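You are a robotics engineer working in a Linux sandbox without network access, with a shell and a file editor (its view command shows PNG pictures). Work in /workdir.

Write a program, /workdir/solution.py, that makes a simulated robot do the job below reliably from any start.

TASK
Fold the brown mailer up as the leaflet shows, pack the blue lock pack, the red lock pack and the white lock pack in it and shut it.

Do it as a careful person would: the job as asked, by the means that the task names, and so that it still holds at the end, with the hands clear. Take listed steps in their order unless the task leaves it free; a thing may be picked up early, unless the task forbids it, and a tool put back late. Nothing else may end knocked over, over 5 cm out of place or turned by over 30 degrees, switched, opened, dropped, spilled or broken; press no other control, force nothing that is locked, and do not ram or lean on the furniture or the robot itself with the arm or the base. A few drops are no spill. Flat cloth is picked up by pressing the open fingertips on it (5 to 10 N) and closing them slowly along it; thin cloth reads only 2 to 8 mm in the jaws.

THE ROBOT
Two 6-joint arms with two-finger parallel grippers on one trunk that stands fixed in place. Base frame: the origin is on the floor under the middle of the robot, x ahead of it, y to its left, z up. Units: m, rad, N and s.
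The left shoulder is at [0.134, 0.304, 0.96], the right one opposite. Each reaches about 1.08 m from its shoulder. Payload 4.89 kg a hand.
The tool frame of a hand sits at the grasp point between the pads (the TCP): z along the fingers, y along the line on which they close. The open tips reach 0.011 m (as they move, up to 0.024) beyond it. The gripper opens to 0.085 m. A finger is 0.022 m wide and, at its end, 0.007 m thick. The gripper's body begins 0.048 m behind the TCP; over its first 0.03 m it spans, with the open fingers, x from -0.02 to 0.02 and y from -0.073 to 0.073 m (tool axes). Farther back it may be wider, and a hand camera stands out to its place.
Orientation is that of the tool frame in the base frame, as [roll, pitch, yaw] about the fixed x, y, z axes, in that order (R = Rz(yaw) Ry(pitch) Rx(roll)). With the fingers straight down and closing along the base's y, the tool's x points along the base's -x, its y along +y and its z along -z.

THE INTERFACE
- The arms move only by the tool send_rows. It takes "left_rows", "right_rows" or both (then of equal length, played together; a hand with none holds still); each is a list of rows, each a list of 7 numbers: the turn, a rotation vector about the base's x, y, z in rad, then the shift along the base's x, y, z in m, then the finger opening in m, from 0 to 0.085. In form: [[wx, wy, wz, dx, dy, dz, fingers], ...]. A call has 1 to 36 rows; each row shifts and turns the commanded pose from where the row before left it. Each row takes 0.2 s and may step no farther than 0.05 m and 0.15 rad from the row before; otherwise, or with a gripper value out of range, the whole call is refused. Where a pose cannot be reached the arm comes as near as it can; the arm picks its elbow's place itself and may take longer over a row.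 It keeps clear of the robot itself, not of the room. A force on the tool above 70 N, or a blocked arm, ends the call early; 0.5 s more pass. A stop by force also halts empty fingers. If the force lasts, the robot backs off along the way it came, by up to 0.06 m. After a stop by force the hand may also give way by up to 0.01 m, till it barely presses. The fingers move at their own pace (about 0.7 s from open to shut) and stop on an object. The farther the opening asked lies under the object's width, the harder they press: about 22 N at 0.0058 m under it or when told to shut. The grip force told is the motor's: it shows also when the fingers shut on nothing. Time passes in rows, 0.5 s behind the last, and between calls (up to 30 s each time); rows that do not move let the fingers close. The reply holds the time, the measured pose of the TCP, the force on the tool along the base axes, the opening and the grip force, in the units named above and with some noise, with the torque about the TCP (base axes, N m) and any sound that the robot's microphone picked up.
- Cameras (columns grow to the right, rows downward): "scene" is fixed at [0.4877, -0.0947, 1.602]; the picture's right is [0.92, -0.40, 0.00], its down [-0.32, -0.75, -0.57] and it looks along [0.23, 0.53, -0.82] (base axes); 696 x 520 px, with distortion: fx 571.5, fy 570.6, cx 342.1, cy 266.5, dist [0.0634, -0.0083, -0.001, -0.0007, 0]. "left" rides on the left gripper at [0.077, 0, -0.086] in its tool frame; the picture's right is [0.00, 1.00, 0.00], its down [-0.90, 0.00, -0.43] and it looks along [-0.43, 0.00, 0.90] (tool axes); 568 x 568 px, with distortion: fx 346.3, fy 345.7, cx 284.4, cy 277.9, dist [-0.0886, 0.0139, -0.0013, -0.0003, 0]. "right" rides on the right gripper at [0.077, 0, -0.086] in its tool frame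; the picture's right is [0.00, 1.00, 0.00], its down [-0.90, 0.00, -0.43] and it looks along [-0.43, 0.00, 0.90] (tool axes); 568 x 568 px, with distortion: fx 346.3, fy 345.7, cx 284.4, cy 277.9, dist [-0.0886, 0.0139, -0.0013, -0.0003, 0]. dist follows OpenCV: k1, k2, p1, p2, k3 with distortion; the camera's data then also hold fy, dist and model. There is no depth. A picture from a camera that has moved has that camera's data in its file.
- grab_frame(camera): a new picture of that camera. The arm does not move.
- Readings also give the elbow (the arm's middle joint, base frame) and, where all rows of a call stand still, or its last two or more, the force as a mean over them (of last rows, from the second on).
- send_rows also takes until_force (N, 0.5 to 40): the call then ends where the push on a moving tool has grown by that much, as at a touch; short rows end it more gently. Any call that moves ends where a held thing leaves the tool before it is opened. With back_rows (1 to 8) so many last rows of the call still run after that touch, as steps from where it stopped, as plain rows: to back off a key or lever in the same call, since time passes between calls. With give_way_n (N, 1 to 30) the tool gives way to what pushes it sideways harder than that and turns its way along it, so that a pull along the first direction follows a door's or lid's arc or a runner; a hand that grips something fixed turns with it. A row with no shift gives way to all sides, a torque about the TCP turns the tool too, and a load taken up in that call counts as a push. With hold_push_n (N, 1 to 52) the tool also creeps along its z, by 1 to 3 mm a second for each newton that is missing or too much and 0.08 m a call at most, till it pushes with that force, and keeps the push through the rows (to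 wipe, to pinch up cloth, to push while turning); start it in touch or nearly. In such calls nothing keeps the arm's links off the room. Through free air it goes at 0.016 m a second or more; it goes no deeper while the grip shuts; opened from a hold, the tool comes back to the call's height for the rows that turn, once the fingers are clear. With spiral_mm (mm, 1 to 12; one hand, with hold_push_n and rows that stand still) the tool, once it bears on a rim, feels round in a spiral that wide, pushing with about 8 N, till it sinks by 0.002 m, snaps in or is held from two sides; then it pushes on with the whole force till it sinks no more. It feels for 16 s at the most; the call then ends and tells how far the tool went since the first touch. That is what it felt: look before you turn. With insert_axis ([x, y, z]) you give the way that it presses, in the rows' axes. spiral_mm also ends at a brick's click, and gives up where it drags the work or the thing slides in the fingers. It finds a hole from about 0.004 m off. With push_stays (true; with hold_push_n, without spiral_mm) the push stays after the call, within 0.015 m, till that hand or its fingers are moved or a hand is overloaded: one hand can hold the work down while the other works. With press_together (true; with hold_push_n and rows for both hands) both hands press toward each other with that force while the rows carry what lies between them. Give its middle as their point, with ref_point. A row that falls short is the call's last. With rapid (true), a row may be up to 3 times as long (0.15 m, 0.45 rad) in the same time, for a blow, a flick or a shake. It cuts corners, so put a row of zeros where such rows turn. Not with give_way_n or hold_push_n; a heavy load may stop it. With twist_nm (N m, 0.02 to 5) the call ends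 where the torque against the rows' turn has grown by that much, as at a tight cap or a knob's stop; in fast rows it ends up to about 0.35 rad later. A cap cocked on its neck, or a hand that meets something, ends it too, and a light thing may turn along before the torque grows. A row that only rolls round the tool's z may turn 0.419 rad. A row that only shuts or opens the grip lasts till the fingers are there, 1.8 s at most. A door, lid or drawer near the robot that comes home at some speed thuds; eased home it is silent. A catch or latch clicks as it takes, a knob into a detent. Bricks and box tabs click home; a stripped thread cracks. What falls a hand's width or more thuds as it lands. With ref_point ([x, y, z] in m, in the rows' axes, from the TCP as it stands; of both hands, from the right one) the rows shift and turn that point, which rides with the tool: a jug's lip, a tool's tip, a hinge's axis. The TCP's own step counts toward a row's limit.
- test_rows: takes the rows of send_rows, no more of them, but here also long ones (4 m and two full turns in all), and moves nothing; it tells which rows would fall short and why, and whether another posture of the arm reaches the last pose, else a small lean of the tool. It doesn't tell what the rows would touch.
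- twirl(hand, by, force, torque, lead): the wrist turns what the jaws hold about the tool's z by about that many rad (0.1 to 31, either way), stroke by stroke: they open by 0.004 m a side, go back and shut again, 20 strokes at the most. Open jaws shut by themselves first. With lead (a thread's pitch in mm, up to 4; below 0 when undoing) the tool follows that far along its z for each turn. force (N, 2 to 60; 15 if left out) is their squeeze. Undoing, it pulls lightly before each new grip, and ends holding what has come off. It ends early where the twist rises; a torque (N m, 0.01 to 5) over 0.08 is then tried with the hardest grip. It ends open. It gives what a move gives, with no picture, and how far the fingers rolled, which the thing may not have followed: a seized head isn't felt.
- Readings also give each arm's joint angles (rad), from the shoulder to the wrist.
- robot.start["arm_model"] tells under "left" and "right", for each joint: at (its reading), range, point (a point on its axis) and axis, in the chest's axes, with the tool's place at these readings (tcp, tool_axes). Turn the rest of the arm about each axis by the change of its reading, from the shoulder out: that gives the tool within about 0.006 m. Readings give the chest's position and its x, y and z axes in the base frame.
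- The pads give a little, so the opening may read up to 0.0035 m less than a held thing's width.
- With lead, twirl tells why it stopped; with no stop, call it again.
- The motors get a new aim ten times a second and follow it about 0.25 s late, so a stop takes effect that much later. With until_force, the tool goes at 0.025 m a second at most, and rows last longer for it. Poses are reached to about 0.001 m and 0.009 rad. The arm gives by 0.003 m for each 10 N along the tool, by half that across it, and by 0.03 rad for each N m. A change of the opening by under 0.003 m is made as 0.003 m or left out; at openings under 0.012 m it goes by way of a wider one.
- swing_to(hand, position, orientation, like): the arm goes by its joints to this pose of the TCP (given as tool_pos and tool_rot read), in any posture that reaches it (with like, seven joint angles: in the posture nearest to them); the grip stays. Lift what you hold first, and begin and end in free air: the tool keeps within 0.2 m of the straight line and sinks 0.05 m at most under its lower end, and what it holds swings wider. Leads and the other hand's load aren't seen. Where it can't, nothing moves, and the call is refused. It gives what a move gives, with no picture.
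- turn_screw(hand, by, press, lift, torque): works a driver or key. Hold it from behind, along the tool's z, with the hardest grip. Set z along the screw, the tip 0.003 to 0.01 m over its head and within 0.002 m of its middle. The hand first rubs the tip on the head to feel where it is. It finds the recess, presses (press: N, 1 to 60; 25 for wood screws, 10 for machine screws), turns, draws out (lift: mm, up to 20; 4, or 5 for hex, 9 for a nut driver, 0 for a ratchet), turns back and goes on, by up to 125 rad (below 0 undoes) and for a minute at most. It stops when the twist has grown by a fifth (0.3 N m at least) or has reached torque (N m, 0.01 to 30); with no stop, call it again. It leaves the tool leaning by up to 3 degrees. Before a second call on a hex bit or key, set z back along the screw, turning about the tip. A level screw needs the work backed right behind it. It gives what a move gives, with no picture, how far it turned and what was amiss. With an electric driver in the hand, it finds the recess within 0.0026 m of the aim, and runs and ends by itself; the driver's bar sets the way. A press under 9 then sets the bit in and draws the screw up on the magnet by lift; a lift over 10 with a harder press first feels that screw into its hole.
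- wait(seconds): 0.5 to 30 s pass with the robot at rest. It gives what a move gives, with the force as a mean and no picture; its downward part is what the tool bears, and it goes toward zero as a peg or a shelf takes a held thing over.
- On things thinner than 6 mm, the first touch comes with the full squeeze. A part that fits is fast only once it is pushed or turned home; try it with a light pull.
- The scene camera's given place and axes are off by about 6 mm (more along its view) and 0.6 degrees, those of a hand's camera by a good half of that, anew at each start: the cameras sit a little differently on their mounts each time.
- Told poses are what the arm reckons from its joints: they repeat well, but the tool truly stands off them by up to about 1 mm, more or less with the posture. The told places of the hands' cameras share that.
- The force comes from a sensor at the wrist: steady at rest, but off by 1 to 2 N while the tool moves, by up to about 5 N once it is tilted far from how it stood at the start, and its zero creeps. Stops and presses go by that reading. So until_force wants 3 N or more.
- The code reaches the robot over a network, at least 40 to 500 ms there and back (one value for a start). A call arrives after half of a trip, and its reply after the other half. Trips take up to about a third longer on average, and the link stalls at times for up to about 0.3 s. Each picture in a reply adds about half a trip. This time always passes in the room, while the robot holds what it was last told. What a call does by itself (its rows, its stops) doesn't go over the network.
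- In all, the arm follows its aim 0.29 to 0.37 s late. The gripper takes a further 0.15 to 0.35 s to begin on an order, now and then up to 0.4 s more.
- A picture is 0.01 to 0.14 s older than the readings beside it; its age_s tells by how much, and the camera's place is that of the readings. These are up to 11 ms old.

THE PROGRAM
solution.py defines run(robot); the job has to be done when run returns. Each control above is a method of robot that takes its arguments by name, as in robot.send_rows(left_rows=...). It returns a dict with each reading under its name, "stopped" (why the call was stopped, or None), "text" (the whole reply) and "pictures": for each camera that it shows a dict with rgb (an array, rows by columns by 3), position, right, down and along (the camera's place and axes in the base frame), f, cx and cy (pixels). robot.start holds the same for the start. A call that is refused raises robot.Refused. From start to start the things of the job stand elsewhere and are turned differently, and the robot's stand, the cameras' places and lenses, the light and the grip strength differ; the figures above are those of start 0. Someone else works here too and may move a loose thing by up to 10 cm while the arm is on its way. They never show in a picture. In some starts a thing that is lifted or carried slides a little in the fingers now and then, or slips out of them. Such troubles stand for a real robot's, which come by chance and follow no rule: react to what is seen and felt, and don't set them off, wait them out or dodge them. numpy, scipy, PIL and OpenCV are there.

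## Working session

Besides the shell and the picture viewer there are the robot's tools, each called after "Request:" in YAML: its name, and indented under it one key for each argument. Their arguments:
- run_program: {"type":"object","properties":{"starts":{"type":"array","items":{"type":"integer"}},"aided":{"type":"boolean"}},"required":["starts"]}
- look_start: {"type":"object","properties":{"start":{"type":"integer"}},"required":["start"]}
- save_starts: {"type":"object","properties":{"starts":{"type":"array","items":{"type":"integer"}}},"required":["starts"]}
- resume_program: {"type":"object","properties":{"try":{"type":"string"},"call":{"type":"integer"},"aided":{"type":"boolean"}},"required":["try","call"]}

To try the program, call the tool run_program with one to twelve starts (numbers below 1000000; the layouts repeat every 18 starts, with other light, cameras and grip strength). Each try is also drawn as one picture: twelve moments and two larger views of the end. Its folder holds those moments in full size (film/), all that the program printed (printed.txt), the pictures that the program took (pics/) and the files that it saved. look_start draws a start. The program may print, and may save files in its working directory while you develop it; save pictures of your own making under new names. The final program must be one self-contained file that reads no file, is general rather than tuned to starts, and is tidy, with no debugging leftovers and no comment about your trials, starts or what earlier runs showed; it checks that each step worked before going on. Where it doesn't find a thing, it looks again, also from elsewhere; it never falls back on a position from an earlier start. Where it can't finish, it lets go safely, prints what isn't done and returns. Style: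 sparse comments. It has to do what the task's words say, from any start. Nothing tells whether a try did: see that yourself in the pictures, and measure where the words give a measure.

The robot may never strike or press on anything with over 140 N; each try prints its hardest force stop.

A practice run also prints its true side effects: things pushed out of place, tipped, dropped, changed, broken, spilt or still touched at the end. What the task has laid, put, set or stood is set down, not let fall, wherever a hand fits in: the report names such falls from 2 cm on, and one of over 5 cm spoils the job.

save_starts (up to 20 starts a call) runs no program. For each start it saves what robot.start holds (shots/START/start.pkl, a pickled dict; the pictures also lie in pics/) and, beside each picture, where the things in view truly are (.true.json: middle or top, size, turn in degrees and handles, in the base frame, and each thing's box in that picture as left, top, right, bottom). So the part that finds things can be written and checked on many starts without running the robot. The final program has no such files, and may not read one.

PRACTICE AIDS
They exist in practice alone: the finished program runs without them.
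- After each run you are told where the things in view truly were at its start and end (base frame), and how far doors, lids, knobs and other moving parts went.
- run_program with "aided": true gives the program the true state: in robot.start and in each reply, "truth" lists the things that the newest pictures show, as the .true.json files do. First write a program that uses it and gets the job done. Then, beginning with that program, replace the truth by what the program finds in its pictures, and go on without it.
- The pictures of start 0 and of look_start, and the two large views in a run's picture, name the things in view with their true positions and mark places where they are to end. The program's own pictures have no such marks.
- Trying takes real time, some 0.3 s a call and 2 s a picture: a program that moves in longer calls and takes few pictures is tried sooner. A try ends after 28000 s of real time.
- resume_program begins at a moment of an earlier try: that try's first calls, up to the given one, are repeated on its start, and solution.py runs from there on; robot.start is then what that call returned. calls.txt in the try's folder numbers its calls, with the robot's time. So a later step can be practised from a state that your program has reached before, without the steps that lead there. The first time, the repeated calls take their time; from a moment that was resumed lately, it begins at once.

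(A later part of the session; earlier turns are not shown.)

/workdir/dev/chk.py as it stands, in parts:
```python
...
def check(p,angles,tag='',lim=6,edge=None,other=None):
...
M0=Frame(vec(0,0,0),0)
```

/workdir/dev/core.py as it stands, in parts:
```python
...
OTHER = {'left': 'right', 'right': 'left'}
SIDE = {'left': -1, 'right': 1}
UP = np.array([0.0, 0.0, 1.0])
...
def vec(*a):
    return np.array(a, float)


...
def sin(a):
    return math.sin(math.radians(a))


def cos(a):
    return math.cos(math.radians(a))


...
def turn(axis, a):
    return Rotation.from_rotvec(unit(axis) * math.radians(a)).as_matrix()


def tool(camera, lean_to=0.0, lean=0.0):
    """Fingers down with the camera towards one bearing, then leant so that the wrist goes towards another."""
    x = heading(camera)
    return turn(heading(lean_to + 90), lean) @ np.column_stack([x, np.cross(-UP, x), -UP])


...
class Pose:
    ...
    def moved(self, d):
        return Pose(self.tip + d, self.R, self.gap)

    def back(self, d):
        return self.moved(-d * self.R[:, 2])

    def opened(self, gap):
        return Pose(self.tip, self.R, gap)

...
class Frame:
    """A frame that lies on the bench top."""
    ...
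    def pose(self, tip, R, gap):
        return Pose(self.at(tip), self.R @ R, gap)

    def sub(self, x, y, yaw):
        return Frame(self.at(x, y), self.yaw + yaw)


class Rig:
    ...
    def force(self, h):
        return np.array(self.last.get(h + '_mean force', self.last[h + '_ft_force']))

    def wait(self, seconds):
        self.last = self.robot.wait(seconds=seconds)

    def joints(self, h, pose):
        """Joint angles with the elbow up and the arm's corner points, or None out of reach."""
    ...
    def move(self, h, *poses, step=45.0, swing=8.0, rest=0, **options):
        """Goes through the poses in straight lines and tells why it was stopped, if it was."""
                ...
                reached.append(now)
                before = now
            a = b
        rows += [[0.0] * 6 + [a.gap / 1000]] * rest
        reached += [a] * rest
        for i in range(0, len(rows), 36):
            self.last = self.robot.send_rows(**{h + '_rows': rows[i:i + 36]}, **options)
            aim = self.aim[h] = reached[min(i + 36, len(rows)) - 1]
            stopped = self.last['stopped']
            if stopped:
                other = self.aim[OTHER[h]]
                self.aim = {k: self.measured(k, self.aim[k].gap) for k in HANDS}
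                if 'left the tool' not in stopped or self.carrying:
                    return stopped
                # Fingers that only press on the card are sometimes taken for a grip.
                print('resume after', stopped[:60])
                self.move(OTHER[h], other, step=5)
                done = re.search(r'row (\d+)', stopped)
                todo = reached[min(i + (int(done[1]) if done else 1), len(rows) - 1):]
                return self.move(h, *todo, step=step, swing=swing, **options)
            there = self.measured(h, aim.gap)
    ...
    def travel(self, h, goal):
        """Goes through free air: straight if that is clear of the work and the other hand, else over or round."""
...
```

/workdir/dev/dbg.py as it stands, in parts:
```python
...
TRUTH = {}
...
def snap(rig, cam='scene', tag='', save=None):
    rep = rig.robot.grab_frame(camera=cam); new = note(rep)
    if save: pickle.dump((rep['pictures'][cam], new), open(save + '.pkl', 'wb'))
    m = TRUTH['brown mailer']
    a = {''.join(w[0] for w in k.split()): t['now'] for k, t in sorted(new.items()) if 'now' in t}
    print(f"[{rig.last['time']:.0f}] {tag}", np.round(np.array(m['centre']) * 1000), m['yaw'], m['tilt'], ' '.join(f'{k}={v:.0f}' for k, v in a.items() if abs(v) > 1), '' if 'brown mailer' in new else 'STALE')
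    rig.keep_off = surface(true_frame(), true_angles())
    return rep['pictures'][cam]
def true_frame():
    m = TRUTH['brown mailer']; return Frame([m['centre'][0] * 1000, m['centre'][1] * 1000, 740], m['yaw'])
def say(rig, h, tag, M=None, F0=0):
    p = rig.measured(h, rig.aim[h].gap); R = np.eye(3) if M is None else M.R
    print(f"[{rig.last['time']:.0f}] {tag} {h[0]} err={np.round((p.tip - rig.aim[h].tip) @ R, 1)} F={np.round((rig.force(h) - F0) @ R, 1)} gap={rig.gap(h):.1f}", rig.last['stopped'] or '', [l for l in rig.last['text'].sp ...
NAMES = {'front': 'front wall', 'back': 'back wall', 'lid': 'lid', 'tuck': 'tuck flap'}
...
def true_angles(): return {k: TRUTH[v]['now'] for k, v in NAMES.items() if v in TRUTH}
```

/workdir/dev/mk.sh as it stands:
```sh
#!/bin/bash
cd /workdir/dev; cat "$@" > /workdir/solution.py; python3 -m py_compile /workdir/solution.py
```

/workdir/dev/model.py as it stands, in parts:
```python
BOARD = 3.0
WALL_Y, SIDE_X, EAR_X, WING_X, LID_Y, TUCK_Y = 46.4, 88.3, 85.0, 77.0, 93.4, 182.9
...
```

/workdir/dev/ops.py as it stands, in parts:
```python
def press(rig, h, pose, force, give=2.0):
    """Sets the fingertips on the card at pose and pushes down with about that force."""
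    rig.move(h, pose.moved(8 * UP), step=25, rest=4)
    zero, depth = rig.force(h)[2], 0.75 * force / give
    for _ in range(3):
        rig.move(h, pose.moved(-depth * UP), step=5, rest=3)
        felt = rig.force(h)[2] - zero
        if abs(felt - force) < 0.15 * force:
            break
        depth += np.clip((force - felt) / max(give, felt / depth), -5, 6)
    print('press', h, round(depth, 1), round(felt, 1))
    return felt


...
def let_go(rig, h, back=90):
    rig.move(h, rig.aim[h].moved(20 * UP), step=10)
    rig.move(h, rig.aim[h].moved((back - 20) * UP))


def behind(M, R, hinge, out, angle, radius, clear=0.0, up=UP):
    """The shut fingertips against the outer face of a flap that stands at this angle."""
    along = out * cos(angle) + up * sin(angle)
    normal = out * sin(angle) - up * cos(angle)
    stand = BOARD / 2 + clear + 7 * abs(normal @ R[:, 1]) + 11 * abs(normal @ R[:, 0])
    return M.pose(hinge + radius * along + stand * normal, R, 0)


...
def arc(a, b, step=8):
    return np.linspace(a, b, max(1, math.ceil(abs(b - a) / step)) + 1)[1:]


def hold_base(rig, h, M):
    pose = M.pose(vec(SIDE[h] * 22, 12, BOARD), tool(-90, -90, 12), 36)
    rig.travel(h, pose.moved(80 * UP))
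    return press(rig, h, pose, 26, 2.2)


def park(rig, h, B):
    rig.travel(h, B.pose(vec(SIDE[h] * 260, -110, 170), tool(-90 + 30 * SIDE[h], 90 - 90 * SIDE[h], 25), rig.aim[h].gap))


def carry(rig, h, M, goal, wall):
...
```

Request:
resume_program:
  try: "024_start0"
  call: 163
  aided: true

```text
start 0: the program ran to its end; ended at 367 s after 50 calls; force stops 0; side effects: none; picture: runs/025_start0/film.png
truly, at the start (base frame, m): brown mailer middle [0.656, 0.376, 0.741], turned -103.0 degrees; blue lock pack middle [0.774, 0.618, 0.751], turned -153.0 degrees; brown mailer inside top [0.66, 0.376, 0.743], turned -103.0 degrees; red lock pack middle [0.704, 0.088, 0.751], turned 175.0 degrees; white lock pack middle [0.865, 0.224, 0.751], turned -52.0 degrees; brown mailer left front ear middle [0.612, 0.493, 0.741], turned to -0.0 degrees (shut 90.0, open 0.0); brown mailer left wall top middle [0.686, 0.512, 0.741], turned to -0.0 degrees (shut 90.0, open 0.0); brown mailer left inner wall middle [0.692, 0.537, 0.741], turned to 0.0 degrees (shut 90.0, open 0.0); brown mailer left outer wall middle [0.68, 0.486, 0.741], turned to -0.0 degrees (shut 90.0, open 0.0); brown mailer front wall middle [0.588, 0.392, 0.741], turned to 0.0 degrees (shut 90.0, open 0.0); brown mailer left back ear middle [0.745, 0.464, 0.741], turned to 0.0 degrees (shut 90.0, open 0.0); brown mailer right front ear middle [0.566, 0.289, 0.741], turned to -0.0 degrees (shut 90.0, open 0.0); brown mailer back wall middle [0.724, 0.361, 0.741], turned to -0.0 degrees (shut 90.0, open 0.0); black rotor middle [0.667, -0.035, 0.749], turned -78.0 degrees; brown mailer right inner wall middle [0.62, 0.215, 0.741], turned to 0.0 degrees (shut 90.0, open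 0.0); brown mailer right outer wall middle [0.632, 0.267, 0.741], turned to -0.0 degrees (shut 90.0, open 0.0)
truly, at the end (base frame, m): brown mailer middle [0.587, 0.299, 0.741], turned -90.0 degrees; blue lock pack middle [0.774, 0.618, 0.751], turned -153.0 degrees; brown mailer inside top [0.591, 0.299, 0.743], turned -90.0 degrees; red lock pack middle [0.697, 0.088, 0.751], turned 176.0 degrees; white lock pack middle [0.865, 0.224, 0.751], turned -52.0 degrees; brown mailer lid middle [0.66, 0.299, 0.827], turned to -24.1 degrees (shut 90.0, open 0.0); brown mailer right wall top middle [0.587, 0.214, 0.789], turned to 78.5 degrees (shut 90.0, open 0.0); brown mailer front wall middle [0.538, 0.299, 0.765], turned to 84.6 degrees (shut 90.0, open 0.0); brown mailer tuck flap middle [0.692, 0.299, 0.884], turned to -1.2 degrees (shut 90.0, open 0.0); brown mailer back wall middle [0.636, 0.299, 0.765], turned to 84.7 degrees (shut 90.0, open 0.0); brown mailer right lid wing middle [0.661, 0.206, 0.828], turned to 0.0 degrees (shut 90.0, open 0.0); brown mailer right inner wall middle [0.587, 0.217, 0.767], turned to 100.5 degrees (shut 90.0, open 0.0); brown mailer right front ear middle [0.558, 0.214, 0.765], turned to 89.3 degrees (shut 90.0, open 0.0); brown mailer right outer wall middle [0.587, 0.21, 0.765], turned to 89.4 degrees (shut 90.0, open 0.0); brown mailer left wall top middle [0.587, 0.384, 0.789], turned to 78.6 degrees (shut 90.0, open 0.0); brown mailer right back ear middle [0.616, 0.214, 0.765], turned to 89.3 degrees (shut 90.0, open 0.0)
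truly, parts that move: brown mailer left front ear turns from 90 (shut) to 0 (open) degrees: -0 at the start, -67 to 160.6 on the way, 89.3 at the end; brown mailer left wall top turns from 90 (shut) to 0 (open) degrees: -0 at the start, -0 to 93.8 on the way, 78.6 at the end; brown mailer left inner wall turns from 90 (shut) to 0 (open) degrees: 0 at the start, 0 to 103.5 on the way, 100.3 at the end; brown mailer left outer wall turns from 90 (shut) to 0 (open) degrees: -0 at the start, -0.1 to 91.9 on the way, 89.4 at the end; brown mailer front wall turns from 90 (shut) to 0 (open) degrees: 0 at the start, 0 to 157.4 on the way, 84.6 at the end; brown mailer left back ear turns from 90 (shut) to 0 (open) degrees: 0 at the start, -39.4 to 160.2 on the way, 89.3 at the end; brown mailer right front ear turns from 90 (shut) to 0 (open) degrees: -0 at the start, -67 to 157.6 on the way, 89.3 at the end; brown mailer back wall turns from 90 (shut) to 0 (open) degrees: -0 at the start, -0 to 92.3 on the way, 84.7 at the end
=102 low=90 lwt=77 l=-24 rbe=93 rfe=92 
[316] 45 r err=[ 0.6 -0.8  0.4] F=[ 0.4 -0.2 -1. ] gap=0.0  
[316]  [586. 302. 741.] -90.0 0 bw=84 fw=84 lbe=89 lfe=89 liw=101 low=90 lwt=78 l=-24 riw=7 row=40 rwt=8 
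[319] 88 r err=[ 0.5 -1.1  0.8] F=[ 0.6 -0.1 -0.2] gap=0.0  
[319]  [586. 302. 741.] -90.0 0 bw=84 fw=84 lbe=89 lfe=89 liw=101 low=90 lwt=78 rfe=92 riw=6 row=80 rwt=7 
[321] open r err=[ 0.5 -0.9  0.6] F=[ 0.1 -0.1  1. ] gap=39.9  
[321]  [586. 302. 741.] -90.0 0 bw=84 fw=84 lbe=89 lfe=89 liw=101 low=90 lwt=78 rfe=92 riw=4 row=81 rwt=5 
[324] bent r err=[ 0.8 -0.4  2.5] F=[ 3.1 -1.1  3.3] gap=40.7  
[324]  [586. 302. 741.] -90.0 0 bw=84 fw=84 lbe=89 liw=101 low=90 lwt=78 rbe=98 rfe=98 riw=11 row=91 rwt=45 
[324]  [586. 302. 741.] -90.0 0 bw=84 fw=84 lbe=89 liw=101 low=90 lwt=78 rbe=98 rfe=98 riw=11 row=91 rwt=45 
resume after stopped in row 2 (left hand): the held thing left the tool; 
[331]  [586. 307. 741.] -90.0 0 bw=84 fw=84 liw=100 l=-24 rbe=97 rfe=96 riw=8 row=91 rwt=46 tf=-1 
[335] upright r err=[-0.1  0.   1.4] F=[-0.5  2.   5.1] gap=40.3  
[335]  [586. 312. 741.] -90.0 0 bw=84 fw=84 liw=100 l=-24 rbe=95 rfe=95 riw=33 row=91 rwt=93 tf=-1 
[337] down r err=[ 0.4 -0.5  0.2] F=[-0.8  0.8  2.6] gap=34.6  
[337]  [585. 299. 741.] -89.0 0 bw=85 fw=85 liw=100 lwt=79 l=-24 rbe=90 rfe=90 riw=49 row=89 rwt=94 
[340] 24 r err=[-0.2  0.3 -0.4] F=[-1.1  1.1  1.3] gap=24.3  
[340]  [587. 299. 742.] -90.0 0 bw=85 fw=85 liw=100 lwt=79 l=-24 rbe=90 rfe=90 riw=61 row=89 rwt=95 
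resume after stopped in row 7 (right hand): the held thing left the tool;
[344] 14 r err=[ 0.1  0.1 -0.1] F=[-0.7  1.1  1.5] gap=14.1  
[344]  [587. 301. 741.] -90.0 0 bw=85 fw=85 liw=100 lwt=79 l=-24 rbe=89 rfe=89 riw=102 row=90 rwt=77 
[346] 7 r err=[-0.1  0.2 -0.4] F=[-0.4  1.1  1.1] gap=9.1  
[346]  [587. 299. 742.] -90.0 0 bw=85 fw=85 liw=100 lwt=79 l=-24 rbe=89 rfe=89 riw=102 row=90 rwt=78 
[349] open [587. 299. 741.] -90.0 0 bw=85 fw=85 liw=100 lwt=79 l=-24 rbe=89 rfe=89 riw=100 row=89 rwt=78 
[352] rolled [587. 299. 741.] -90.0 0 bw=85 fw=85 lwt=79 l=-24 rbe=89 rfe=89 riw=100 row=89 rwt=78 tf=-1 
[355]  [587. 299. 741.] -90.0 0 lfe=89 liw=100 low=89 lwt=79 rfe=89 riw=100 row=89 rwt=78 
[358]  [587. 299. 741.] -90.0 0 bw=85 fw=85 lbe=89 lfe=89 liw=100 low=89 lwt=79 l=-24 rfe=89 rwt=78 
[361]  [587. 299. 741.] -90.0 0 bw=85 fw=85 lbe=89 lfe=89 liw=100 low=89 lwt=79 l=-24 rwt=78 tf=-1 
[367]  [587. 299. 741.] -90.0 0 bw=85 fw=85 lwt=79 l=-24 rbe=89 rfe=89 riw=100 row=89 rwt=78 tf=-1
```

```bash
cd /workdir; ls runs | tail -2; ls runs/025_start0 runs/025_start0/pics | tail -50; tail -12 runs/025_start0/calls.txt; python3 - <<'E'
import pickle,cv2,numpy as np
ims=[pickle.load(open(f'runs/025_start0/{k}.pkl','rb'))[0]['rgb'][...,::-1] for k in 'abc']
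cv2.imwrite('dev/m0.png',np.hstack(ims))
E
```

```text
024_start0
025_start0
film.png
pics
printed.txt
solution.py

runs/025_start0/pics:
200_left.json
200_left.png
201_left.json
201_left.png
202_scene.json
202_scene.png
203_right.json
203_right.png
207_left.json
207_left.png
211_left.json
211_left.png
214_left.json
214_left.png
216_left.json
216_left.png
218_left.json
218_left.png
219_right.json
219_right.png
225_scene.json
225_scene.png
227_right.json
227_right.png
229_right.json
229_right.png
231_right.json
231_right.png
235_right.json
235_right.png
237_right.json
237_right.png
239_right.json
239_right.png
243_right.json
243_right.png
246_scene.json
246_scene.png
248_left.json
248_left.png
250_left.json
250_left.png
252_left.json
252_left.png
202 350.6 s send_rows
203 352.0 s send_rows
204 352.1 s grab_frame
205 353.2 s send_rows
206 355.2 s send_rows
207 355.3 s grab_frame
208 357.9 s send_rows
209 358.0 s grab_frame
210 361.4 s send_rows
211 361.5 s grab_frame
212 367.0 s send_rows
213 367.1 s grab_frame
```

View /workdir/dev/m0.png

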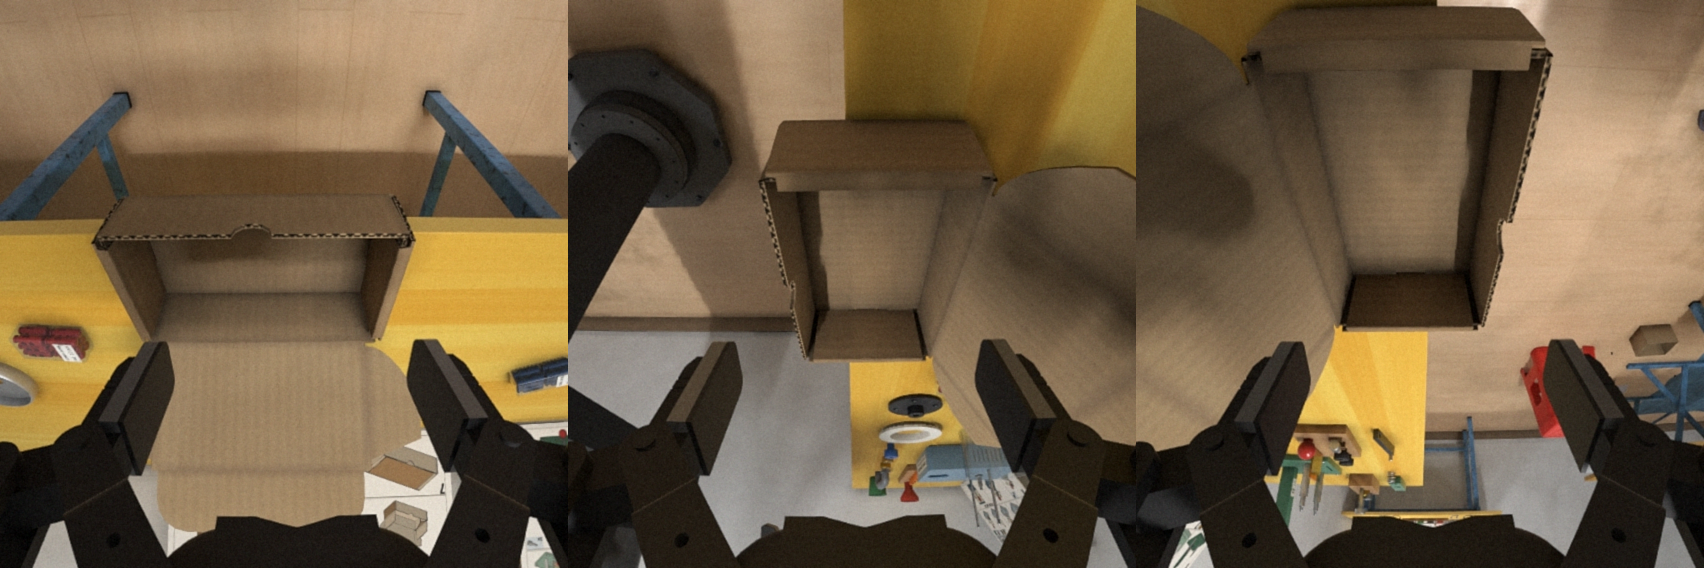

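```bash
cd /workdir
cat > dev/ops2.py <<'E'


def lid_axes(wall, lid):
    """The lid's crease, the way the lid leaves it, and the way its inner face looks."""
    a = wall + lid
    return vec(0, WALL_Y + 47 * cos(wall), 1.5 + 47 * sin(wall)), vec(0, cos(a), sin(a)), vec(0, -sin(a), cos(a))


def from_side(s, a, lean=90):
    return tool(90 + s * a, 90 - 90 * s, lean)


def wing_pose(M, s, wall, lid, a, clear=0.0, radius=31, give=10, u=46):
    lid = lid + give * cos(min(a, 180))
    hinge, along, inner = lid_axes(wall, lid)
    return behind(M, from_side(s, wall + lid, 80), hinge + vec(s * WING_X, 0, 0) + u * along, vec(s, 0, 0), a, radius, clear, inner)


def tuck_pose(M, s, wall, lid, a, gap):
    hinge, along, inner = lid_axes(wall, lid)
    return M.pose(hinge + 89.5 * along + 28 * (along * cos(a) + inner * sin(a)) + vec(s * 42, 0, 0), from_side(s, wall + lid + a), gap)
E
cat > /tmp/c1.py <<'E'
exec(open('/workdir/dev/chk.py').read()); exec(open('/workdir/dev/ops.py').read()); exec(open('/workdir/dev/ops2.py').read())
A={'front':85,'back':85,'lid':-24}
for s in (-1,1): A.update({('front ear',s):89,('back ear',s):89,('outer',s):89.5,('top',s):79,('inner',s):100})
class R0: start={'left_tool_pos':[0,0,0],'right_tool_pos':[0,0,0],'left_tool_rot':[0,0,0],'right_tool_rot':[0,0,0],'left_finger_gap':0,'right_finger_gap':0}
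rig=Rig(R0); G=Frame(vec(634,300,740),-90)
for s,h in ((1,'right'),(-1,'left')):
    H=M0.pose(vec(-s*22,12,3),tool(-90,-90,12),36)
    for a in (0,45,90,130,160):
        check(wing_pose(M0,s,85,-24,a),{**A,'lid':-24+10*cos(a),('wing',s):a},f'wing {a}',other=H,lim=8)
        j=rig.joints(h,wing_pose(G,s,85,-24,a)); print('   ',None if j is None else np.round(j[0],2))
    for a in (0,50,95,110):
        check(tuck_pose(M0,s,85,-24,a,3),{**A,'tuck':a,('wing',s):92},f'tuck {a}',other=H,lim=8)
        j=rig.joints(h,tuck_pose(G,s,85,-24,a,3)); print('   ',None if j is None else np.round(j[0],2))
check(H,{**A,'lid':-5,'tuck':95},'holder',lim=30)
E
python3 /tmp/c1.py
```

```text
wing 0 [108.  74.  89.] f-1~wing+1:-0 f+1~wing+1:7 OTHER:86
    [0.31 1.29 1.11 3.45 0.36 2.98]
wing 45 [105.  53.  97.] f-1~wing+1:0 f+1~wing+1:5 OTHER:71
    [0.33 1.25 1.18 3.5  0.37 3.05]
wing 90 [ 81.  46. 104.] f-1~wing+1:0 f+1~wing+1:1 OTHER:46
    [ 0.36  1.26  1.14  3.51  0.4  -3.07]
wing 130 [ 62.  54. 102.] f+1~wing+1:-0 f-1~wing+1:4 OTHER:39
    [ 0.38  1.3   1.05  3.48  0.42 -2.93]
wing 160 [51. 65. 96.] f+1~wing+1:-0 f-1~wing+1:6 OTHER:44
    [ 0.39  1.34  0.97  3.45  0.43 -2.87]
tuck 0 [ 42. 107. 151.] f-1~tuck:-0 f+1~tuck:0 OTHER:73
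    [ 0.37  1.6   0.37  3.55  0.37 -2.64]
tuck 50 [ 42.  84. 153.] f-1~tuck:-0 f+1~tuck:-0 l-1~wing+1:7 OTHER:60
    [0.39 1.51 0.58 3.66 0.39 2.78]
tuck 95 [ 42.  68. 138.] l-1~wing+1:-1 f-1~wing+1:-1 f+1~tuck:-0 f-1~tuck:0 OTHER:50
    [0.39 1.49 0.66 3.72 0.39 1.99]
tuck 110 [ 42.  66. 131.] f-1~wing+1:-1 l-1~wing+1:-1 f+1~tuck:-0 f-1~tuck:0 l-1~lid:5 f+1~wing+1:7 OTHER:49
    [0.39 1.5  0.66 3.73 0.39 1.73]
wing 0 [-108.   74.   89.] f+1~wing-1:-0 f-1~wing-1:7 OTHER:86
    [-0.56  0.93  1.3   0.99  0.59  0.6 ]
wing 45 [-105.   53.   97.] f+1~wing-1:0 f-1~wing-1:5 OTHER:71
    [-0.58  0.88  1.38  1.01  0.6   0.64]
wing 90 [-81.  46. 104.] f+1~wing-1:0 f-1~wing-1:1 OTHER:46
    [-0.55  0.84  1.45  1.04  0.57  0.78]
wing 130 [-62.  54. 102.] f-1~wing-1:-0 f+1~wing-1:4 OTHER:39
    [-0.52  0.85  1.44  1.06  0.54  0.91]
wing 160 [-51.  65.  96.] f-1~wing-1:-0 f+1~wing-1:6 OTHER:44
    [-0.5   0.87  1.42  1.08  0.52  0.98]
tuck 0 [-42. 107. 151.] f+1~tuck:-0 f-1~tuck:0 OTHER:73
    [-0.46  1.    1.11  0.53  0.46  0.51]
tuck 50 [-42.  84. 153.] f+1~tuck:-0 f-1~tuck:-0 l+1~wing-1:7 OTHER:60
    [-0.48  0.94  1.21  0.59  0.48 -0.37]
tuck 95 [-42.  68. 138.] l+1~wing-1:-1 f+1~wing-1:-1 f-1~tuck:-0 f+1~tuck:0 OTHER:50
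    [-0.49  0.93  1.28  0.64  0.49 -1.15]
tuck 110 [-42.  66. 131.] f+1~wing-1:-1 l+1~wing-1:-1 f-1~tuck:-0 f+1~tuck:0 l+1~lid:5 f-1~wing-1:7 OTHER:49
    [-0.49  0.94  1.29  0.66  0.49 -1.41]
holder [22. 12.  3.] box~tuck:-1 f-1~base:-1 f+1~base:-1 f+1~bench:1 f-1~bench:1 body~tuck:4 l-1~inner+1:8 l-1~top+1:9 l-1~outer+1:15 l-1~front ear+1:16 box~lid:17 l-1~back ear+1:17 f-1~back:22 f+1~back:22 palm~tuck:24 l+1~back:27 l-1~back:27 l+1~lid:27 l-1~lid:27 l+1~tuck:28 l-1~tuck:29 l+1~base:29 l-1~base:29 f-1~inner+1:30 l+1~bench:32 l-1~bench:32
```

```bash
cd /workdir; python3 - <<'E'
import re
s=open('dev/ops2.py').read()
s=s.replace("""    lid = lid + give * cos(min(a, 180))
    hinge, along, inner = lid_axes(wall, lid)
    return behind(M, from_side(s, wall + lid, 80), hinge""","""    R = turn((1, 0, 0), wall + lid - 90) @ tool(-90, 90 - 90 * s, 68)
    hinge, along, inner = lid_axes(wall, lid + give * cos(a))
    return behind(M, R, hinge""")
open('dev/ops2.py','w').write(s)
c=open('/tmp/c1.py').read().replace("tool(-90,-90,12),36","tool(-90,-90,27),36").replace("('wing',s):a}","('wing',s):a,'tuck':60}").replace("('wing',s):92","('wing',s):0")
open('/tmp/c1.py','w').write(c)
E
python3 /tmp/c1.py; python3 - <<'E'
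import pickle
s=pickle.load(open('/workdir/shots/0/start.pkl','rb'))
for j in s['arm_model']['left']['joints'] if 'joints' in s['arm_model']['left'] else s['arm_model']['left']: print(j)
E
```

```text
wing 0 [108.  78.  87.] f-1~wing+1:0 f+1~wing+1:1 OTHER:104
    [0.31 1.14 1.14 2.6  0.35 0.88]
wing 45 [106.  54.  96.] f+1~wing+1:0 f-1~wing+1:2 OTHER:87
    [0.32 1.09 1.23 2.67 0.36 0.91]
wing 90 [ 81.  46. 104.] f+1~wing+1:-0 f-1~wing+1:3 OTHER:64
    [0.36 1.11 1.19 2.74 0.37 1.01]
wing 130 [ 65.  53. 103.] f+1~wing+1:-0 f-1~wing+1:2 OTHER:62
    [0.37 1.15 1.12 2.74 0.38 1.05]
wing 160 [52. 62. 98.] f-1~wing+1:-0 f+1~wing+1:0 OTHER:65
    [0.38 1.19 1.04 2.73 0.38 1.07]
tuck 0 [ 42. 107. 151.] f-1~tuck:-0 f+1~tuck:0 OTHER:97
    [ 0.37  1.6   0.37  3.55  0.37 -2.64]
tuck 50 [ 42.  84. 153.] f-1~tuck:-0 f+1~tuck:-0 OTHER:83
    [0.39 1.51 0.58 3.66 0.39 2.78]
tuck 95 [ 42.  68. 138.] f+1~tuck:-0 f-1~tuck:0 palm~wing+1:5 l-1~wing+1:6 OTHER:65
    [0.39 1.49 0.66 3.72 0.39 1.99]
tuck 110 [ 42.  66. 131.] l-1~wing+1:-1 palm~wing+1:-1 f+1~tuck:-0 f-1~tuck:0 l-1~lid:5 OTHER:63
    [0.39 1.5  0.66 3.73 0.39 1.73]
wing 0 [-108.   78.   87.] f+1~wing-1:0 f-1~wing-1:1 OTHER:104
    [-0.51  0.95  1.17  1.05  0.76 -0.66]
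wing 45 [-106.   54.   96.] f-1~wing-1:0 f+1~wing-1:2 OTHER:87
    [-0.52  0.89  1.27  1.07  0.78 -0.67]
wing 90 [-81.  46. 104.] f-1~wing-1:-0 f+1~wing-1:3 OTHER:64
    [-0.49  0.84  1.34  1.11  0.75 -0.65]
wing 130 [-65.  53. 103.] f-1~wing-1:0 f+1~wing-1:2 OTHER:62
    [-0.47  0.85  1.33  1.12  0.73 -0.63]
wing 160 [-52.  62.  98.] f+1~wing-1:-0 f-1~wing-1:0 OTHER:65
    [-0.45  0.86  1.32  1.14  0.71 -0.62]
tuck 0 [-42. 107. 151.] f+1~tuck:-0 f-1~tuck:0 OTHER:97
    [-0.46  1.    1.11  0.53  0.46  0.51]
tuck 50 [-42.  84. 153.] f+1~tuck:-0 f-1~tuck:-0 OTHER:83
    [-0.48  0.94  1.21  0.59  0.48 -0.37]
tuck 95 [-42.  68. 138.] f-1~tuck:-0 f+1~tuck:0 palm~wing-1:5 l+1~wing-1:6 OTHER:65
    [-0.49  0.93  1.28  0.64  0.49 -1.15]
tuck 110 [-42.  66. 131.] l+1~wing-1:-1 palm~wing-1:-1 f-1~tuck:-0 f+1~tuck:0 l+1~lid:5 OTHER:63
    [-0.49  0.94  1.29  0.66  0.49 -1.41]
holder [22. 12.  3.] f+1~bench:-2 f-1~bench:-2 f+1~base:-1 f-1~base:-1 l-1~inner+1:5 l-1~top+1:6 l-1~front ear+1:9 l-1~outer+1:11 l-1~front:15 l+1~front:15 palm~front:15 box~tuck:18 l-1~back ear+1:21 l+1~base:22 l-1~base:22 f-1~back:24 f+1~back:24 l+1~bench:25 l-1~bench:25 f-1~inner+1:30
at
range
point
axis
slides
tcp
tool_axes
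```

```bash
cd /workdir; python3 - <<'E'
s=open('dev/core.py').read()
s=s.replace("""            stopped = self.last['stopped']
            if stopped:""","""            stopped = self.last['stopped']
            for l in self.last['text'].split('\\n'):
                if re.search('sound|click|thud|hear|microph', l): print('SOUND', l[:300])
            if stopped:""")
open('dev/core.py','w').write(s)
s=open('dev/ops.py').read()
s=s.replace("""    rig.move(h, pose.moved(8 * UP), step=25, rest=4)
""","""    pose = pose.moved(11 * abs(pose.R[2, 0]) * UP)
    rig.move(h, pose.moved(6 * UP), step=25, rest=4)
""")
s=s.replace("""def hold_base(rig, h, M):
    pose = M.pose(vec(SIDE[h] * 22, 12, BOARD), tool(-90, -90, 12), 36)""","""def hold_base(rig, h, M, x=22, lean=12):
    pose = M.pose(vec(SIDE[h] * x, 12, BOARD), tool(-90, -90, lean), 36)""")
open('dev/ops.py','w').write(s)
E
cat >> dev/ops2.py <<'E'


def fold_wing(rig, h, M, wall, lid):
    s, o = SIDE[h], OTHER[h]
    ready = wing_pose(M, s, wall, lid, 0, 8, 27, 0)
    rig.travel(h, ready.back(70))
    rig.move(h, ready, step=25); F0 = rig.force(h)
    for a0, a1 in ((-1, 30), (30, 60), (60, 90), (90, 125), (125, 160), (160, 170)):
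        rig.move(h, *[wing_pose(M, s, wall, lid, a) for a in arc(a0, a1, 10)], step=10, rest=3); say(rig, h, a1, M, F0); snap(rig, h); snap(rig)
    rig.wait(5)
    rig.move(h, *[wing_pose(M, s, wall, lid, a, give=0) for a in arc(170, 85, 20)], wing_pose(M, s, wall, lid, 80, 6, give=0), step=12)
    rig.move(h, rig.aim[h].back(70)); snap(rig, h, 'wing done')


def fold_tuck(rig, h, M, wall, lid):
    s = SIDE[h]
    ready = tuck_pose(M, s, wall, lid, 0, 40)
    rig.travel(h, ready.back(100))
    rig.move(h, ready, step=25)
    rig.move(h, ready.opened(7), rest=4); F0 = rig.force(h); snap(rig, h)
    for a0, a1 in ((0, 40), (40, 80), (80, 115)):
        rig.move(h, *[tuck_pose(M, s, wall, lid, a, 7) for a in arc(a0, a1)], rest=3); say(rig, h, a1, M, F0); snap(rig, h); snap(rig)
    rig.wait(5)
    rig.move(h, *[tuck_pose(M, s, wall, lid, a, 7) for a in arc(115, 65)])
    rig.move(h, rig.aim[h].opened(25), rest=3)
    rig.move(h, rig.aim[h].back(100)); snap(rig, h, 'tuck done')


def hold_rim(rig, h, M, force=25):
    s = SIDE[h]
    pose = M.pose(vec(s * 93, -4, 48.5), tool(90 - 90 * s, 90 - 90 * s, 12), 50)
    rig.travel(h, pose.moved(60 * UP))
    return press(rig, h, pose, force, 2.2)
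E
cat > dev/t6.py <<'E'

def run(robot):
    rig = Rig(robot); snap(rig, 'left'); snap(rig)
    near, far = 'left', 'right'; s = SIDE[near]
    B = Frame(vec(572, 300, 740), -90)
    carry(rig, near, true_frame(), B.sub(0, 62, 0), true_angles()['front']); snap(rig, near, 'carried')
    hold_rim(rig, near, true_frame()); say(rig, near, 'rim'); snap(rig, near); snap(rig, far)
    let_go(rig, near); snap(rig, near, 'rim left')
    hold_base(rig, near, true_frame(), 14, 27); snap(rig, near, 'held'); A = true_angles()
    fold_wing(rig, far, true_frame(), A['back'], A['lid'])
    park(rig, far, B); let_go(rig, near); park(rig, near, B); snap(rig)
    hold_base(rig, far, true_frame(), 14, 27); snap(rig, far, 'held'); A = true_angles()
    fold_tuck(rig, near, true_frame(), A['back'], A['lid']); snap(rig, far); A = true_angles()
    fold_wing(rig, near, true_frame(), A['back'], A['lid'])
    park(rig, near, B); let_go(rig, far); park(rig, far, B); snap(rig)
E
dev/mk.sh core.py model.py dbg.py ops.py ops2.py t6.py
```

```text
(no output)
```

Request:
resume_program:
  try: "025_start0"
  call: 207
  aided: true

```text
start 0: the program crashed; ended at 356 s after 2 calls; force stops 0; side effects: none; picture: runs/026_start0/film.png
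truly, at the start (base frame, m): brown mailer middle [0.656, 0.376, 0.741], turned -103.0 degrees; blue lock pack middle [0.774, 0.618, 0.751], turned -153.0 degrees; brown mailer inside top [0.66, 0.376, 0.743], turned -103.0 degrees; red lock pack middle [0.704, 0.088, 0.751], turned 175.0 degrees; white lock pack middle [0.865, 0.224, 0.751], turned -52.0 degrees; brown mailer left front ear middle [0.612, 0.493, 0.741], turned to -0.0 degrees (shut 90.0, open 0.0); brown mailer left wall top middle [0.686, 0.512, 0.741], turned to -0.0 degrees (shut 90.0, open 0.0); brown mailer left inner wall middle [0.692, 0.537, 0.741], turned to 0.0 degrees (shut 90.0, open 0.0); brown mailer left outer wall middle [0.68, 0.486, 0.741], turned to -0.0 degrees (shut 90.0, open 0.0); brown mailer front wall middle [0.588, 0.392, 0.741], turned to 0.0 degrees (shut 90.0, open 0.0); brown mailer left back ear middle [0.745, 0.464, 0.741], turned to 0.0 degrees (shut 90.0, open 0.0); brown mailer right front ear middle [0.566, 0.289, 0.741], turned to -0.0 degrees (shut 90.0, open 0.0); brown mailer back wall middle [0.724, 0.361, 0.741], turned to -0.0 degrees (shut 90.0, open 0.0); black rotor middle [0.667, -0.035, 0.749], turned -78.0 degrees; brown mailer right inner wall middle [0.62, 0.215, 0.741], turned to 0.0 degrees (shut 90.0, open 0.0); brown mailer right outer wall middle [0.632, 0.267, 0.741], turned to -0.0 degrees (shut 90.0, open 0.0)
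truly, at the end (base frame, m): brown mailer middle [0.587, 0.299, 0.741], turned -90.0 degrees; blue lock pack middle [0.774, 0.618, 0.751], turned -153.0 degrees; brown mailer inside top [0.591, 0.299, 0.743], turned -90.0 degrees; red lock pack middle [0.697, 0.088, 0.751], turned 176.0 degrees; white lock pack middle [0.865, 0.224, 0.751], turned -52.0 degrees; brown mailer right wall top middle [0.587, 0.214, 0.789], turned to 78.5 degrees (shut 90.0, open 0.0); brown mailer right front ear middle [0.558, 0.214, 0.765], turned to 89.3 degrees (shut 90.0, open 0.0); brown mailer left wall top middle [0.587, 0.384, 0.789], turned to 78.6 degrees (shut 90.0, open 0.0); brown mailer left front ear middle [0.558, 0.384, 0.765], turned to 89.3 degrees (shut 90.0, open 0.0); brown mailer right outer wall middle [0.587, 0.21, 0.765], turned to 89.4 degrees (shut 90.0, open 0.0); brown mailer right inner wall middle [0.587, 0.217, 0.767], turned to 100.5 degrees (shut 90.0, open 0.0); brown mailer left outer wall middle [0.587, 0.387, 0.765], turned to 89.4 degrees (shut 90.0, open 0.0); brown mailer left inner wall middle [0.587, 0.38, 0.767], turned to 100.3 degrees (shut 90.0, open 0.0); brown mailer right lid wing middle [0.661, 0.206, 0.828], turned to 0.0 degrees (shut 90.0, open 0.0); black rotor middle [0.667, -0.035, 0.749], turned -78.0 degrees; brown mailer left lid wing middle [0.66, 0.393, 0.828], turned to 0.0 degrees (shut 90.0, open 0.0)
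truly, parts that move: brown mailer left front ear turns from 90 (shut) to 0 (open) degrees: -0 at the start, -0 to 89.3 on the way, 89.3 at the end; brown mailer left wall top turns from 90 (shut) to 0 (open) degrees: -0 at the start, -0 to 78.6 on the way, 78.6 at the end; brown mailer left inner wall turns from 90 (shut) to 0 (open) degrees: 0 at the start, 0 to 101.7 on the way, 100.3 at the end; brown mailer left outer wall turns from 90 (shut) to 0 (open) degrees: -0 at the start, -0 to 89.5 on the way, 89.4 at the end; brown mailer front wall turns from 90 (shut) to 0 (open) degrees: 0 at the start, 0 to 84.6 on the way, 84.6 at the end; brown mailer left back ear turns from 90 (shut) to 0 (open) degrees: 0 at the start, 0 to 89.3 on the way, 89.3 at the end; brown mailer right front ear turns from 90 (shut) to 0 (open) degrees: -0 at the start, -0 to 98 on the way, 89.3 at the end; brown mailer back wall turns from 90 (shut) to 0 (open) degrees: -0 at the start, -0 to 84.7 on the way, 84.7 at the end
[355]  [587. 299. 741.] -90.0 0 lfe=89 liw=100 low=89 lwt=79 rfe=89 riw=100 row=89 rwt=78 
[355]  [587. 299. 741.] -90.0 0 lfe=89 liw=100 low=89 lwt=79 rfe=89 riw=100 row=89 rwt=78 
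Traceback (most recent call last):
  File "solution.py", line 543, in run
    carry(rig, near, true_frame(), B.sub(0, 62, 0), true_angles()['front']); snap(rig, near, 'carried')
                                                    ~~~~~~~~~~~~~^^^^^^^^^
KeyError: 'front'
```

```bash
cd /workdir; cat runs/026_start0/printed.txt | cut -c1-200 | head -34
```

```text
[355]  [587. 299. 741.] -90.0 0 lfe=89 liw=100 low=89 lwt=79 rfe=89 riw=100 row=89 rwt=78 
[355]  [587. 299. 741.] -90.0 0 lfe=89 liw=100 low=89 lwt=79 rfe=89 riw=100 row=89 rwt=78 
Traceback (most recent call last):
  File "solution.py", line 543, in run
    carry(rig, near, true_frame(), B.sub(0, 62, 0), true_angles()['front']); snap(rig, near, 'carried')
                                                    ~~~~~~~~~~~~~^^^^^^^^^
KeyError: 'front'
```

```bash
cd /workdir; cat >> dev/dbg.py <<'E'
def seed(**a):
    for k, v in a.items(): TRUTH.setdefault(NAMES[k], {'now': v})
E
sed -i "s/rig = Rig(robot); snap(rig, 'left'); snap(rig)/rig = Rig(robot); seed(front=85, back=85, lid=-24); snap(rig, 'left'); snap(rig)/" dev/t6.py; dev/mk.sh core.py model.py dbg.py ops.py ops2.py t6.py
```

```text
(no output)
```

Request:
resume_program:
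  try: "025_start0"
  call: 207
  aided: true

```text
start 0: the program ran to its end; ended at 513 s after 112 calls; force stops 0; side effects: none; picture: runs/027_start0/film.png
truly, at the start (base frame, m): brown mailer middle [0.656, 0.376, 0.741], turned -103.0 degrees; blue lock pack middle [0.774, 0.618, 0.751], turned -153.0 degrees; brown mailer inside top [0.66, 0.376, 0.743], turned -103.0 degrees; red lock pack middle [0.704, 0.088, 0.751], turned 175.0 degrees; white lock pack middle [0.865, 0.224, 0.751], turned -52.0 degrees; brown mailer left front ear middle [0.612, 0.493, 0.741], turned to -0.0 degrees (shut 90.0, open 0.0); brown mailer left wall top middle [0.686, 0.512, 0.741], turned to -0.0 degrees (shut 90.0, open 0.0); brown mailer left inner wall middle [0.692, 0.537, 0.741], turned to 0.0 degrees (shut 90.0, open 0.0); brown mailer left outer wall middle [0.68, 0.486, 0.741], turned to -0.0 degrees (shut 90.0, open 0.0); brown mailer front wall middle [0.588, 0.392, 0.741], turned to 0.0 degrees (shut 90.0, open 0.0); brown mailer left back ear middle [0.745, 0.464, 0.741], turned to 0.0 degrees (shut 90.0, open 0.0); brown mailer right front ear middle [0.566, 0.289, 0.741], turned to -0.0 degrees (shut 90.0, open 0.0); brown mailer back wall middle [0.724, 0.361, 0.741], turned to -0.0 degrees (shut 90.0, open 0.0); black rotor middle [0.667, -0.035, 0.749], turned -78.0 degrees; brown mailer right inner wall middle [0.62, 0.215, 0.741], turned to 0.0 degrees (shut 90.0, open 0.0); brown mailer right outer wall middle [0.632, 0.267, 0.741], turned to -0.0 degrees (shut 90.0, open 0.0)
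truly, at the end (base frame, m): brown mailer middle [0.635, 0.3, 0.741], turned -89.0 degrees; blue lock pack middle [0.774, 0.618, 0.751], turned -153.0 degrees; brown mailer inside top [0.639, 0.3, 0.743], turned -89.0 degrees; red lock pack middle [0.697, 0.088, 0.751], turned 176.0 degrees; white lock pack middle [0.865, 0.224, 0.751], turned -52.0 degrees; black rotor middle [0.667, -0.035, 0.749], turned -78.0 degrees; brown mailer left wall top middle [0.634, 0.386, 0.789], turned to 84.3 degrees (shut 90.0, open 0.0); brown mailer right wall top middle [0.636, 0.215, 0.789], turned to 80.2 degrees (shut 90.0, open 0.0); brown mailer left outer wall middle [0.634, 0.389, 0.765], turned to 89.4 degrees (shut 90.0, open 0.0); brown mailer right outer wall middle [0.636, 0.212, 0.765], turned to 89.5 degrees (shut 90.0, open 0.0); brown mailer right inner wall middle [0.636, 0.219, 0.767], turned to 98.8 degrees (shut 90.0, open 0.0); brown mailer left inner wall middle [0.634, 0.382, 0.766], turned to 94.8 degrees (shut 90.0, open 0.0); brown mailer left lid wing middle [0.686, 0.375, 0.837], turned to 101.6 degrees (shut 90.0, open 0.0); brown mailer right lid wing middle [0.688, 0.227, 0.837], turned to 100.6 degrees (shut 90.0, open 0.0); brown mailer right back ear middle [0.664, 0.216, 0.764], turned to 89.3 degrees (shut 90.0, open 0.0); brown mailer front wall middle [0.588, 0.3, 0.765], turned to 88.7 degrees (shut 90.0, open 0.0)
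truly, parts that move: brown mailer left front ear turns from 90 (shut) to 0 (open) degrees: -0 at the start, -0 to 89.3 on the way, 89.3 at the end; brown mailer left wall top turns from 90 (shut) to 0 (open) degrees: -0 at the start, -0 to 84.3 on the way, 84.3 at the end; brown mailer left inner wall turns from 90 (shut) to 0 (open) degrees: 0 at the start, 0 to 100.3 on the way, 94.8 at the end; brown mailer left outer wall turns from 90 (shut) to 0 (open) degrees: -0 at the start, -0 to 89.4 on the way, 89.4 at the end; brown mailer front wall turns from 90 (shut) to 0 (open) degrees: 0 at the start, 0 to 88.7 on the way, 88.7 at the end; brown mailer left back ear turns from 90 (shut) to 0 (open) degrees: 0 at the start, 0 to 89.4 on the way, 89.3 at the end; brown mailer right front ear turns from 90 (shut) to 0 (open) degrees: -0 at the start, -0 to 89.3 on the way, 89.3 at the end; brown mailer back wall turns from 90 (shut) to 0 (open) degrees: -0 at the start, -0 to 91.6 on the way, 88.5 at the end
be=89 riw=99 row=90 rwt=80 tf=71 
[460] 115 l err=[ 0.3 -1.   2.5] F=[ 0.3 -0.2  6.1] gap=2.7  
[460]  [635. 301. 741.] -89.0 0 bw=89 fw=89 liw=95 llw=-13 lwt=84 l=-21 rbe=89 riw=99 row=90 rwt=80 tf=111 
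[460]  [635. 301. 741.] -89.0 0 bw=89 fw=89 liw=95 llw=-13 lwt=84 l=-21 rbe=89 riw=99 row=90 rwt=80 tf=111 
[473] tuck done [635. 301. 741.] -89.0 0 bw=89 fw=89 liw=95 llw=-1 low=89 lwt=84 l=-22 rbe=89 riw=99 row=90 rwt=80 
[473]  [635. 301. 741.] -89.0 0 bw=89 fw=89 liw=95 llw=-1 low=89 lwt=84 l=-22 rbe=89 riw=99 row=90 rwt=80 
[479] 30 l err=[ 0.1  0.  -0. ] F=[-0.1  1.9 -1.8] gap=0.0  
[479]  [635. 300. 741.] -89.0 0 bw=92 fw=89 liw=95 llw=16 lwt=84 l=-7 rbe=89 riw=99 rlw=101 row=90 rwt=80 
[479]  [635. 300. 741.] -89.0 0 bw=92 fw=89 liw=95 llw=16 lwt=84 l=-7 rbe=89 riw=99 rlw=101 row=90 rwt=80 
[482] 60 l err=[-0.3 -0.3  0.3] F=[-2.3  1.1 -1.8] gap=0.0  
[482]  [635. 300. 741.] -89.0 0 bw=92 fw=89 liw=95 llw=45 lwt=84 l=-8 rbe=89 riw=99 rlw=101 row=90 rwt=80 
[482]  [635. 300. 741.] -89.0 0 bw=92 fw=89 liw=95 llw=45 lwt=84 l=-8 rbe=89 riw=99 rlw=101 row=90 rwt=80 
[484] 90 l err=[ 0.2 -0.6  0.7] F=[-1.9  0.4 -1.3] gap=0.0  
[484]  [635. 300. 741.] -89.0 0 bw=92 fw=89 liw=95 llw=86 low=89 lwt=84 l=-13 rbe=89 riw=99 row=90 rwt=80 
[484]  [635. 300. 741.] -89.0 0 bw=92 fw=89 liw=95 llw=86 low=89 lwt=84 l=-13 rbe=89 riw=99 row=90 rwt=80 
[486] 125 l err=[-0.3 -0.5  0.8] F=[-3.1 -0.7  0.5] gap=0.0  
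[486]  [635. 300. 741.] -89.0 0 bw=91 fw=89 liw=95 llw=129 low=89 lwt=84 l=-22 rbe=89 riw=99 row=90 rwt=80 
[486]  [635. 300. 741.] -89.0 0 bw=91 fw=89 liw=95 llw=129 low=89 lwt=84 l=-22 rbe=89 riw=99 row=90 rwt=80 
[490] 160 l err=[ 0.1 -0.5  0.7] F=[-0.9 -1.2  0.9] gap=0.0  
[490]  [635. 300. 741.] -89.0 0 bw=89 fw=89 lbe=89 llw=161 lwt=84 l=-28 rbe=89 riw=99 row=90 rwt=80 tf=58 
[490]  [635. 300. 741.] -89.0 0 bw=89 fw=89 lbe=89 llw=161 lwt=84 l=-28 rbe=89 riw=99 row=90 rwt=80 tf=58 
[492] 170 l err=[ 0.8 -0.7  0.2] F=[-1.  -1.4  0.3] gap=0.0  
[492]  [635. 300. 741.] -89.0 0 bw=88 fw=89 lbe=89 llw=171 lwt=84 l=-28 rbe=89 riw=99 row=90 rwt=80 tf=58 
[492]  [635. 300. 741.] -89.0 0 bw=88 fw=89 lbe=89 liw=95 llw=171 lwt=84 l=-28 rbe=89 riw=99 row=90 rwt=80 tf=58 
[501] wing done [636. 300. 741.] -89.0 0 bw=88 fw=89 liw=95 llw=102 low=89 lwt=84 l=-23 rbe=89 riw=99 rlw=101 row=90 rwt=80 
resume after stopped in row 2 (right hand): the held thing left the tool;
[513]  [635. 300. 741.] -89.0 0 fw=89 liw=95 llw=102 low=89 lwt=84 rbe=89 riw=99 rlw=101 row=90 rwt=80
```

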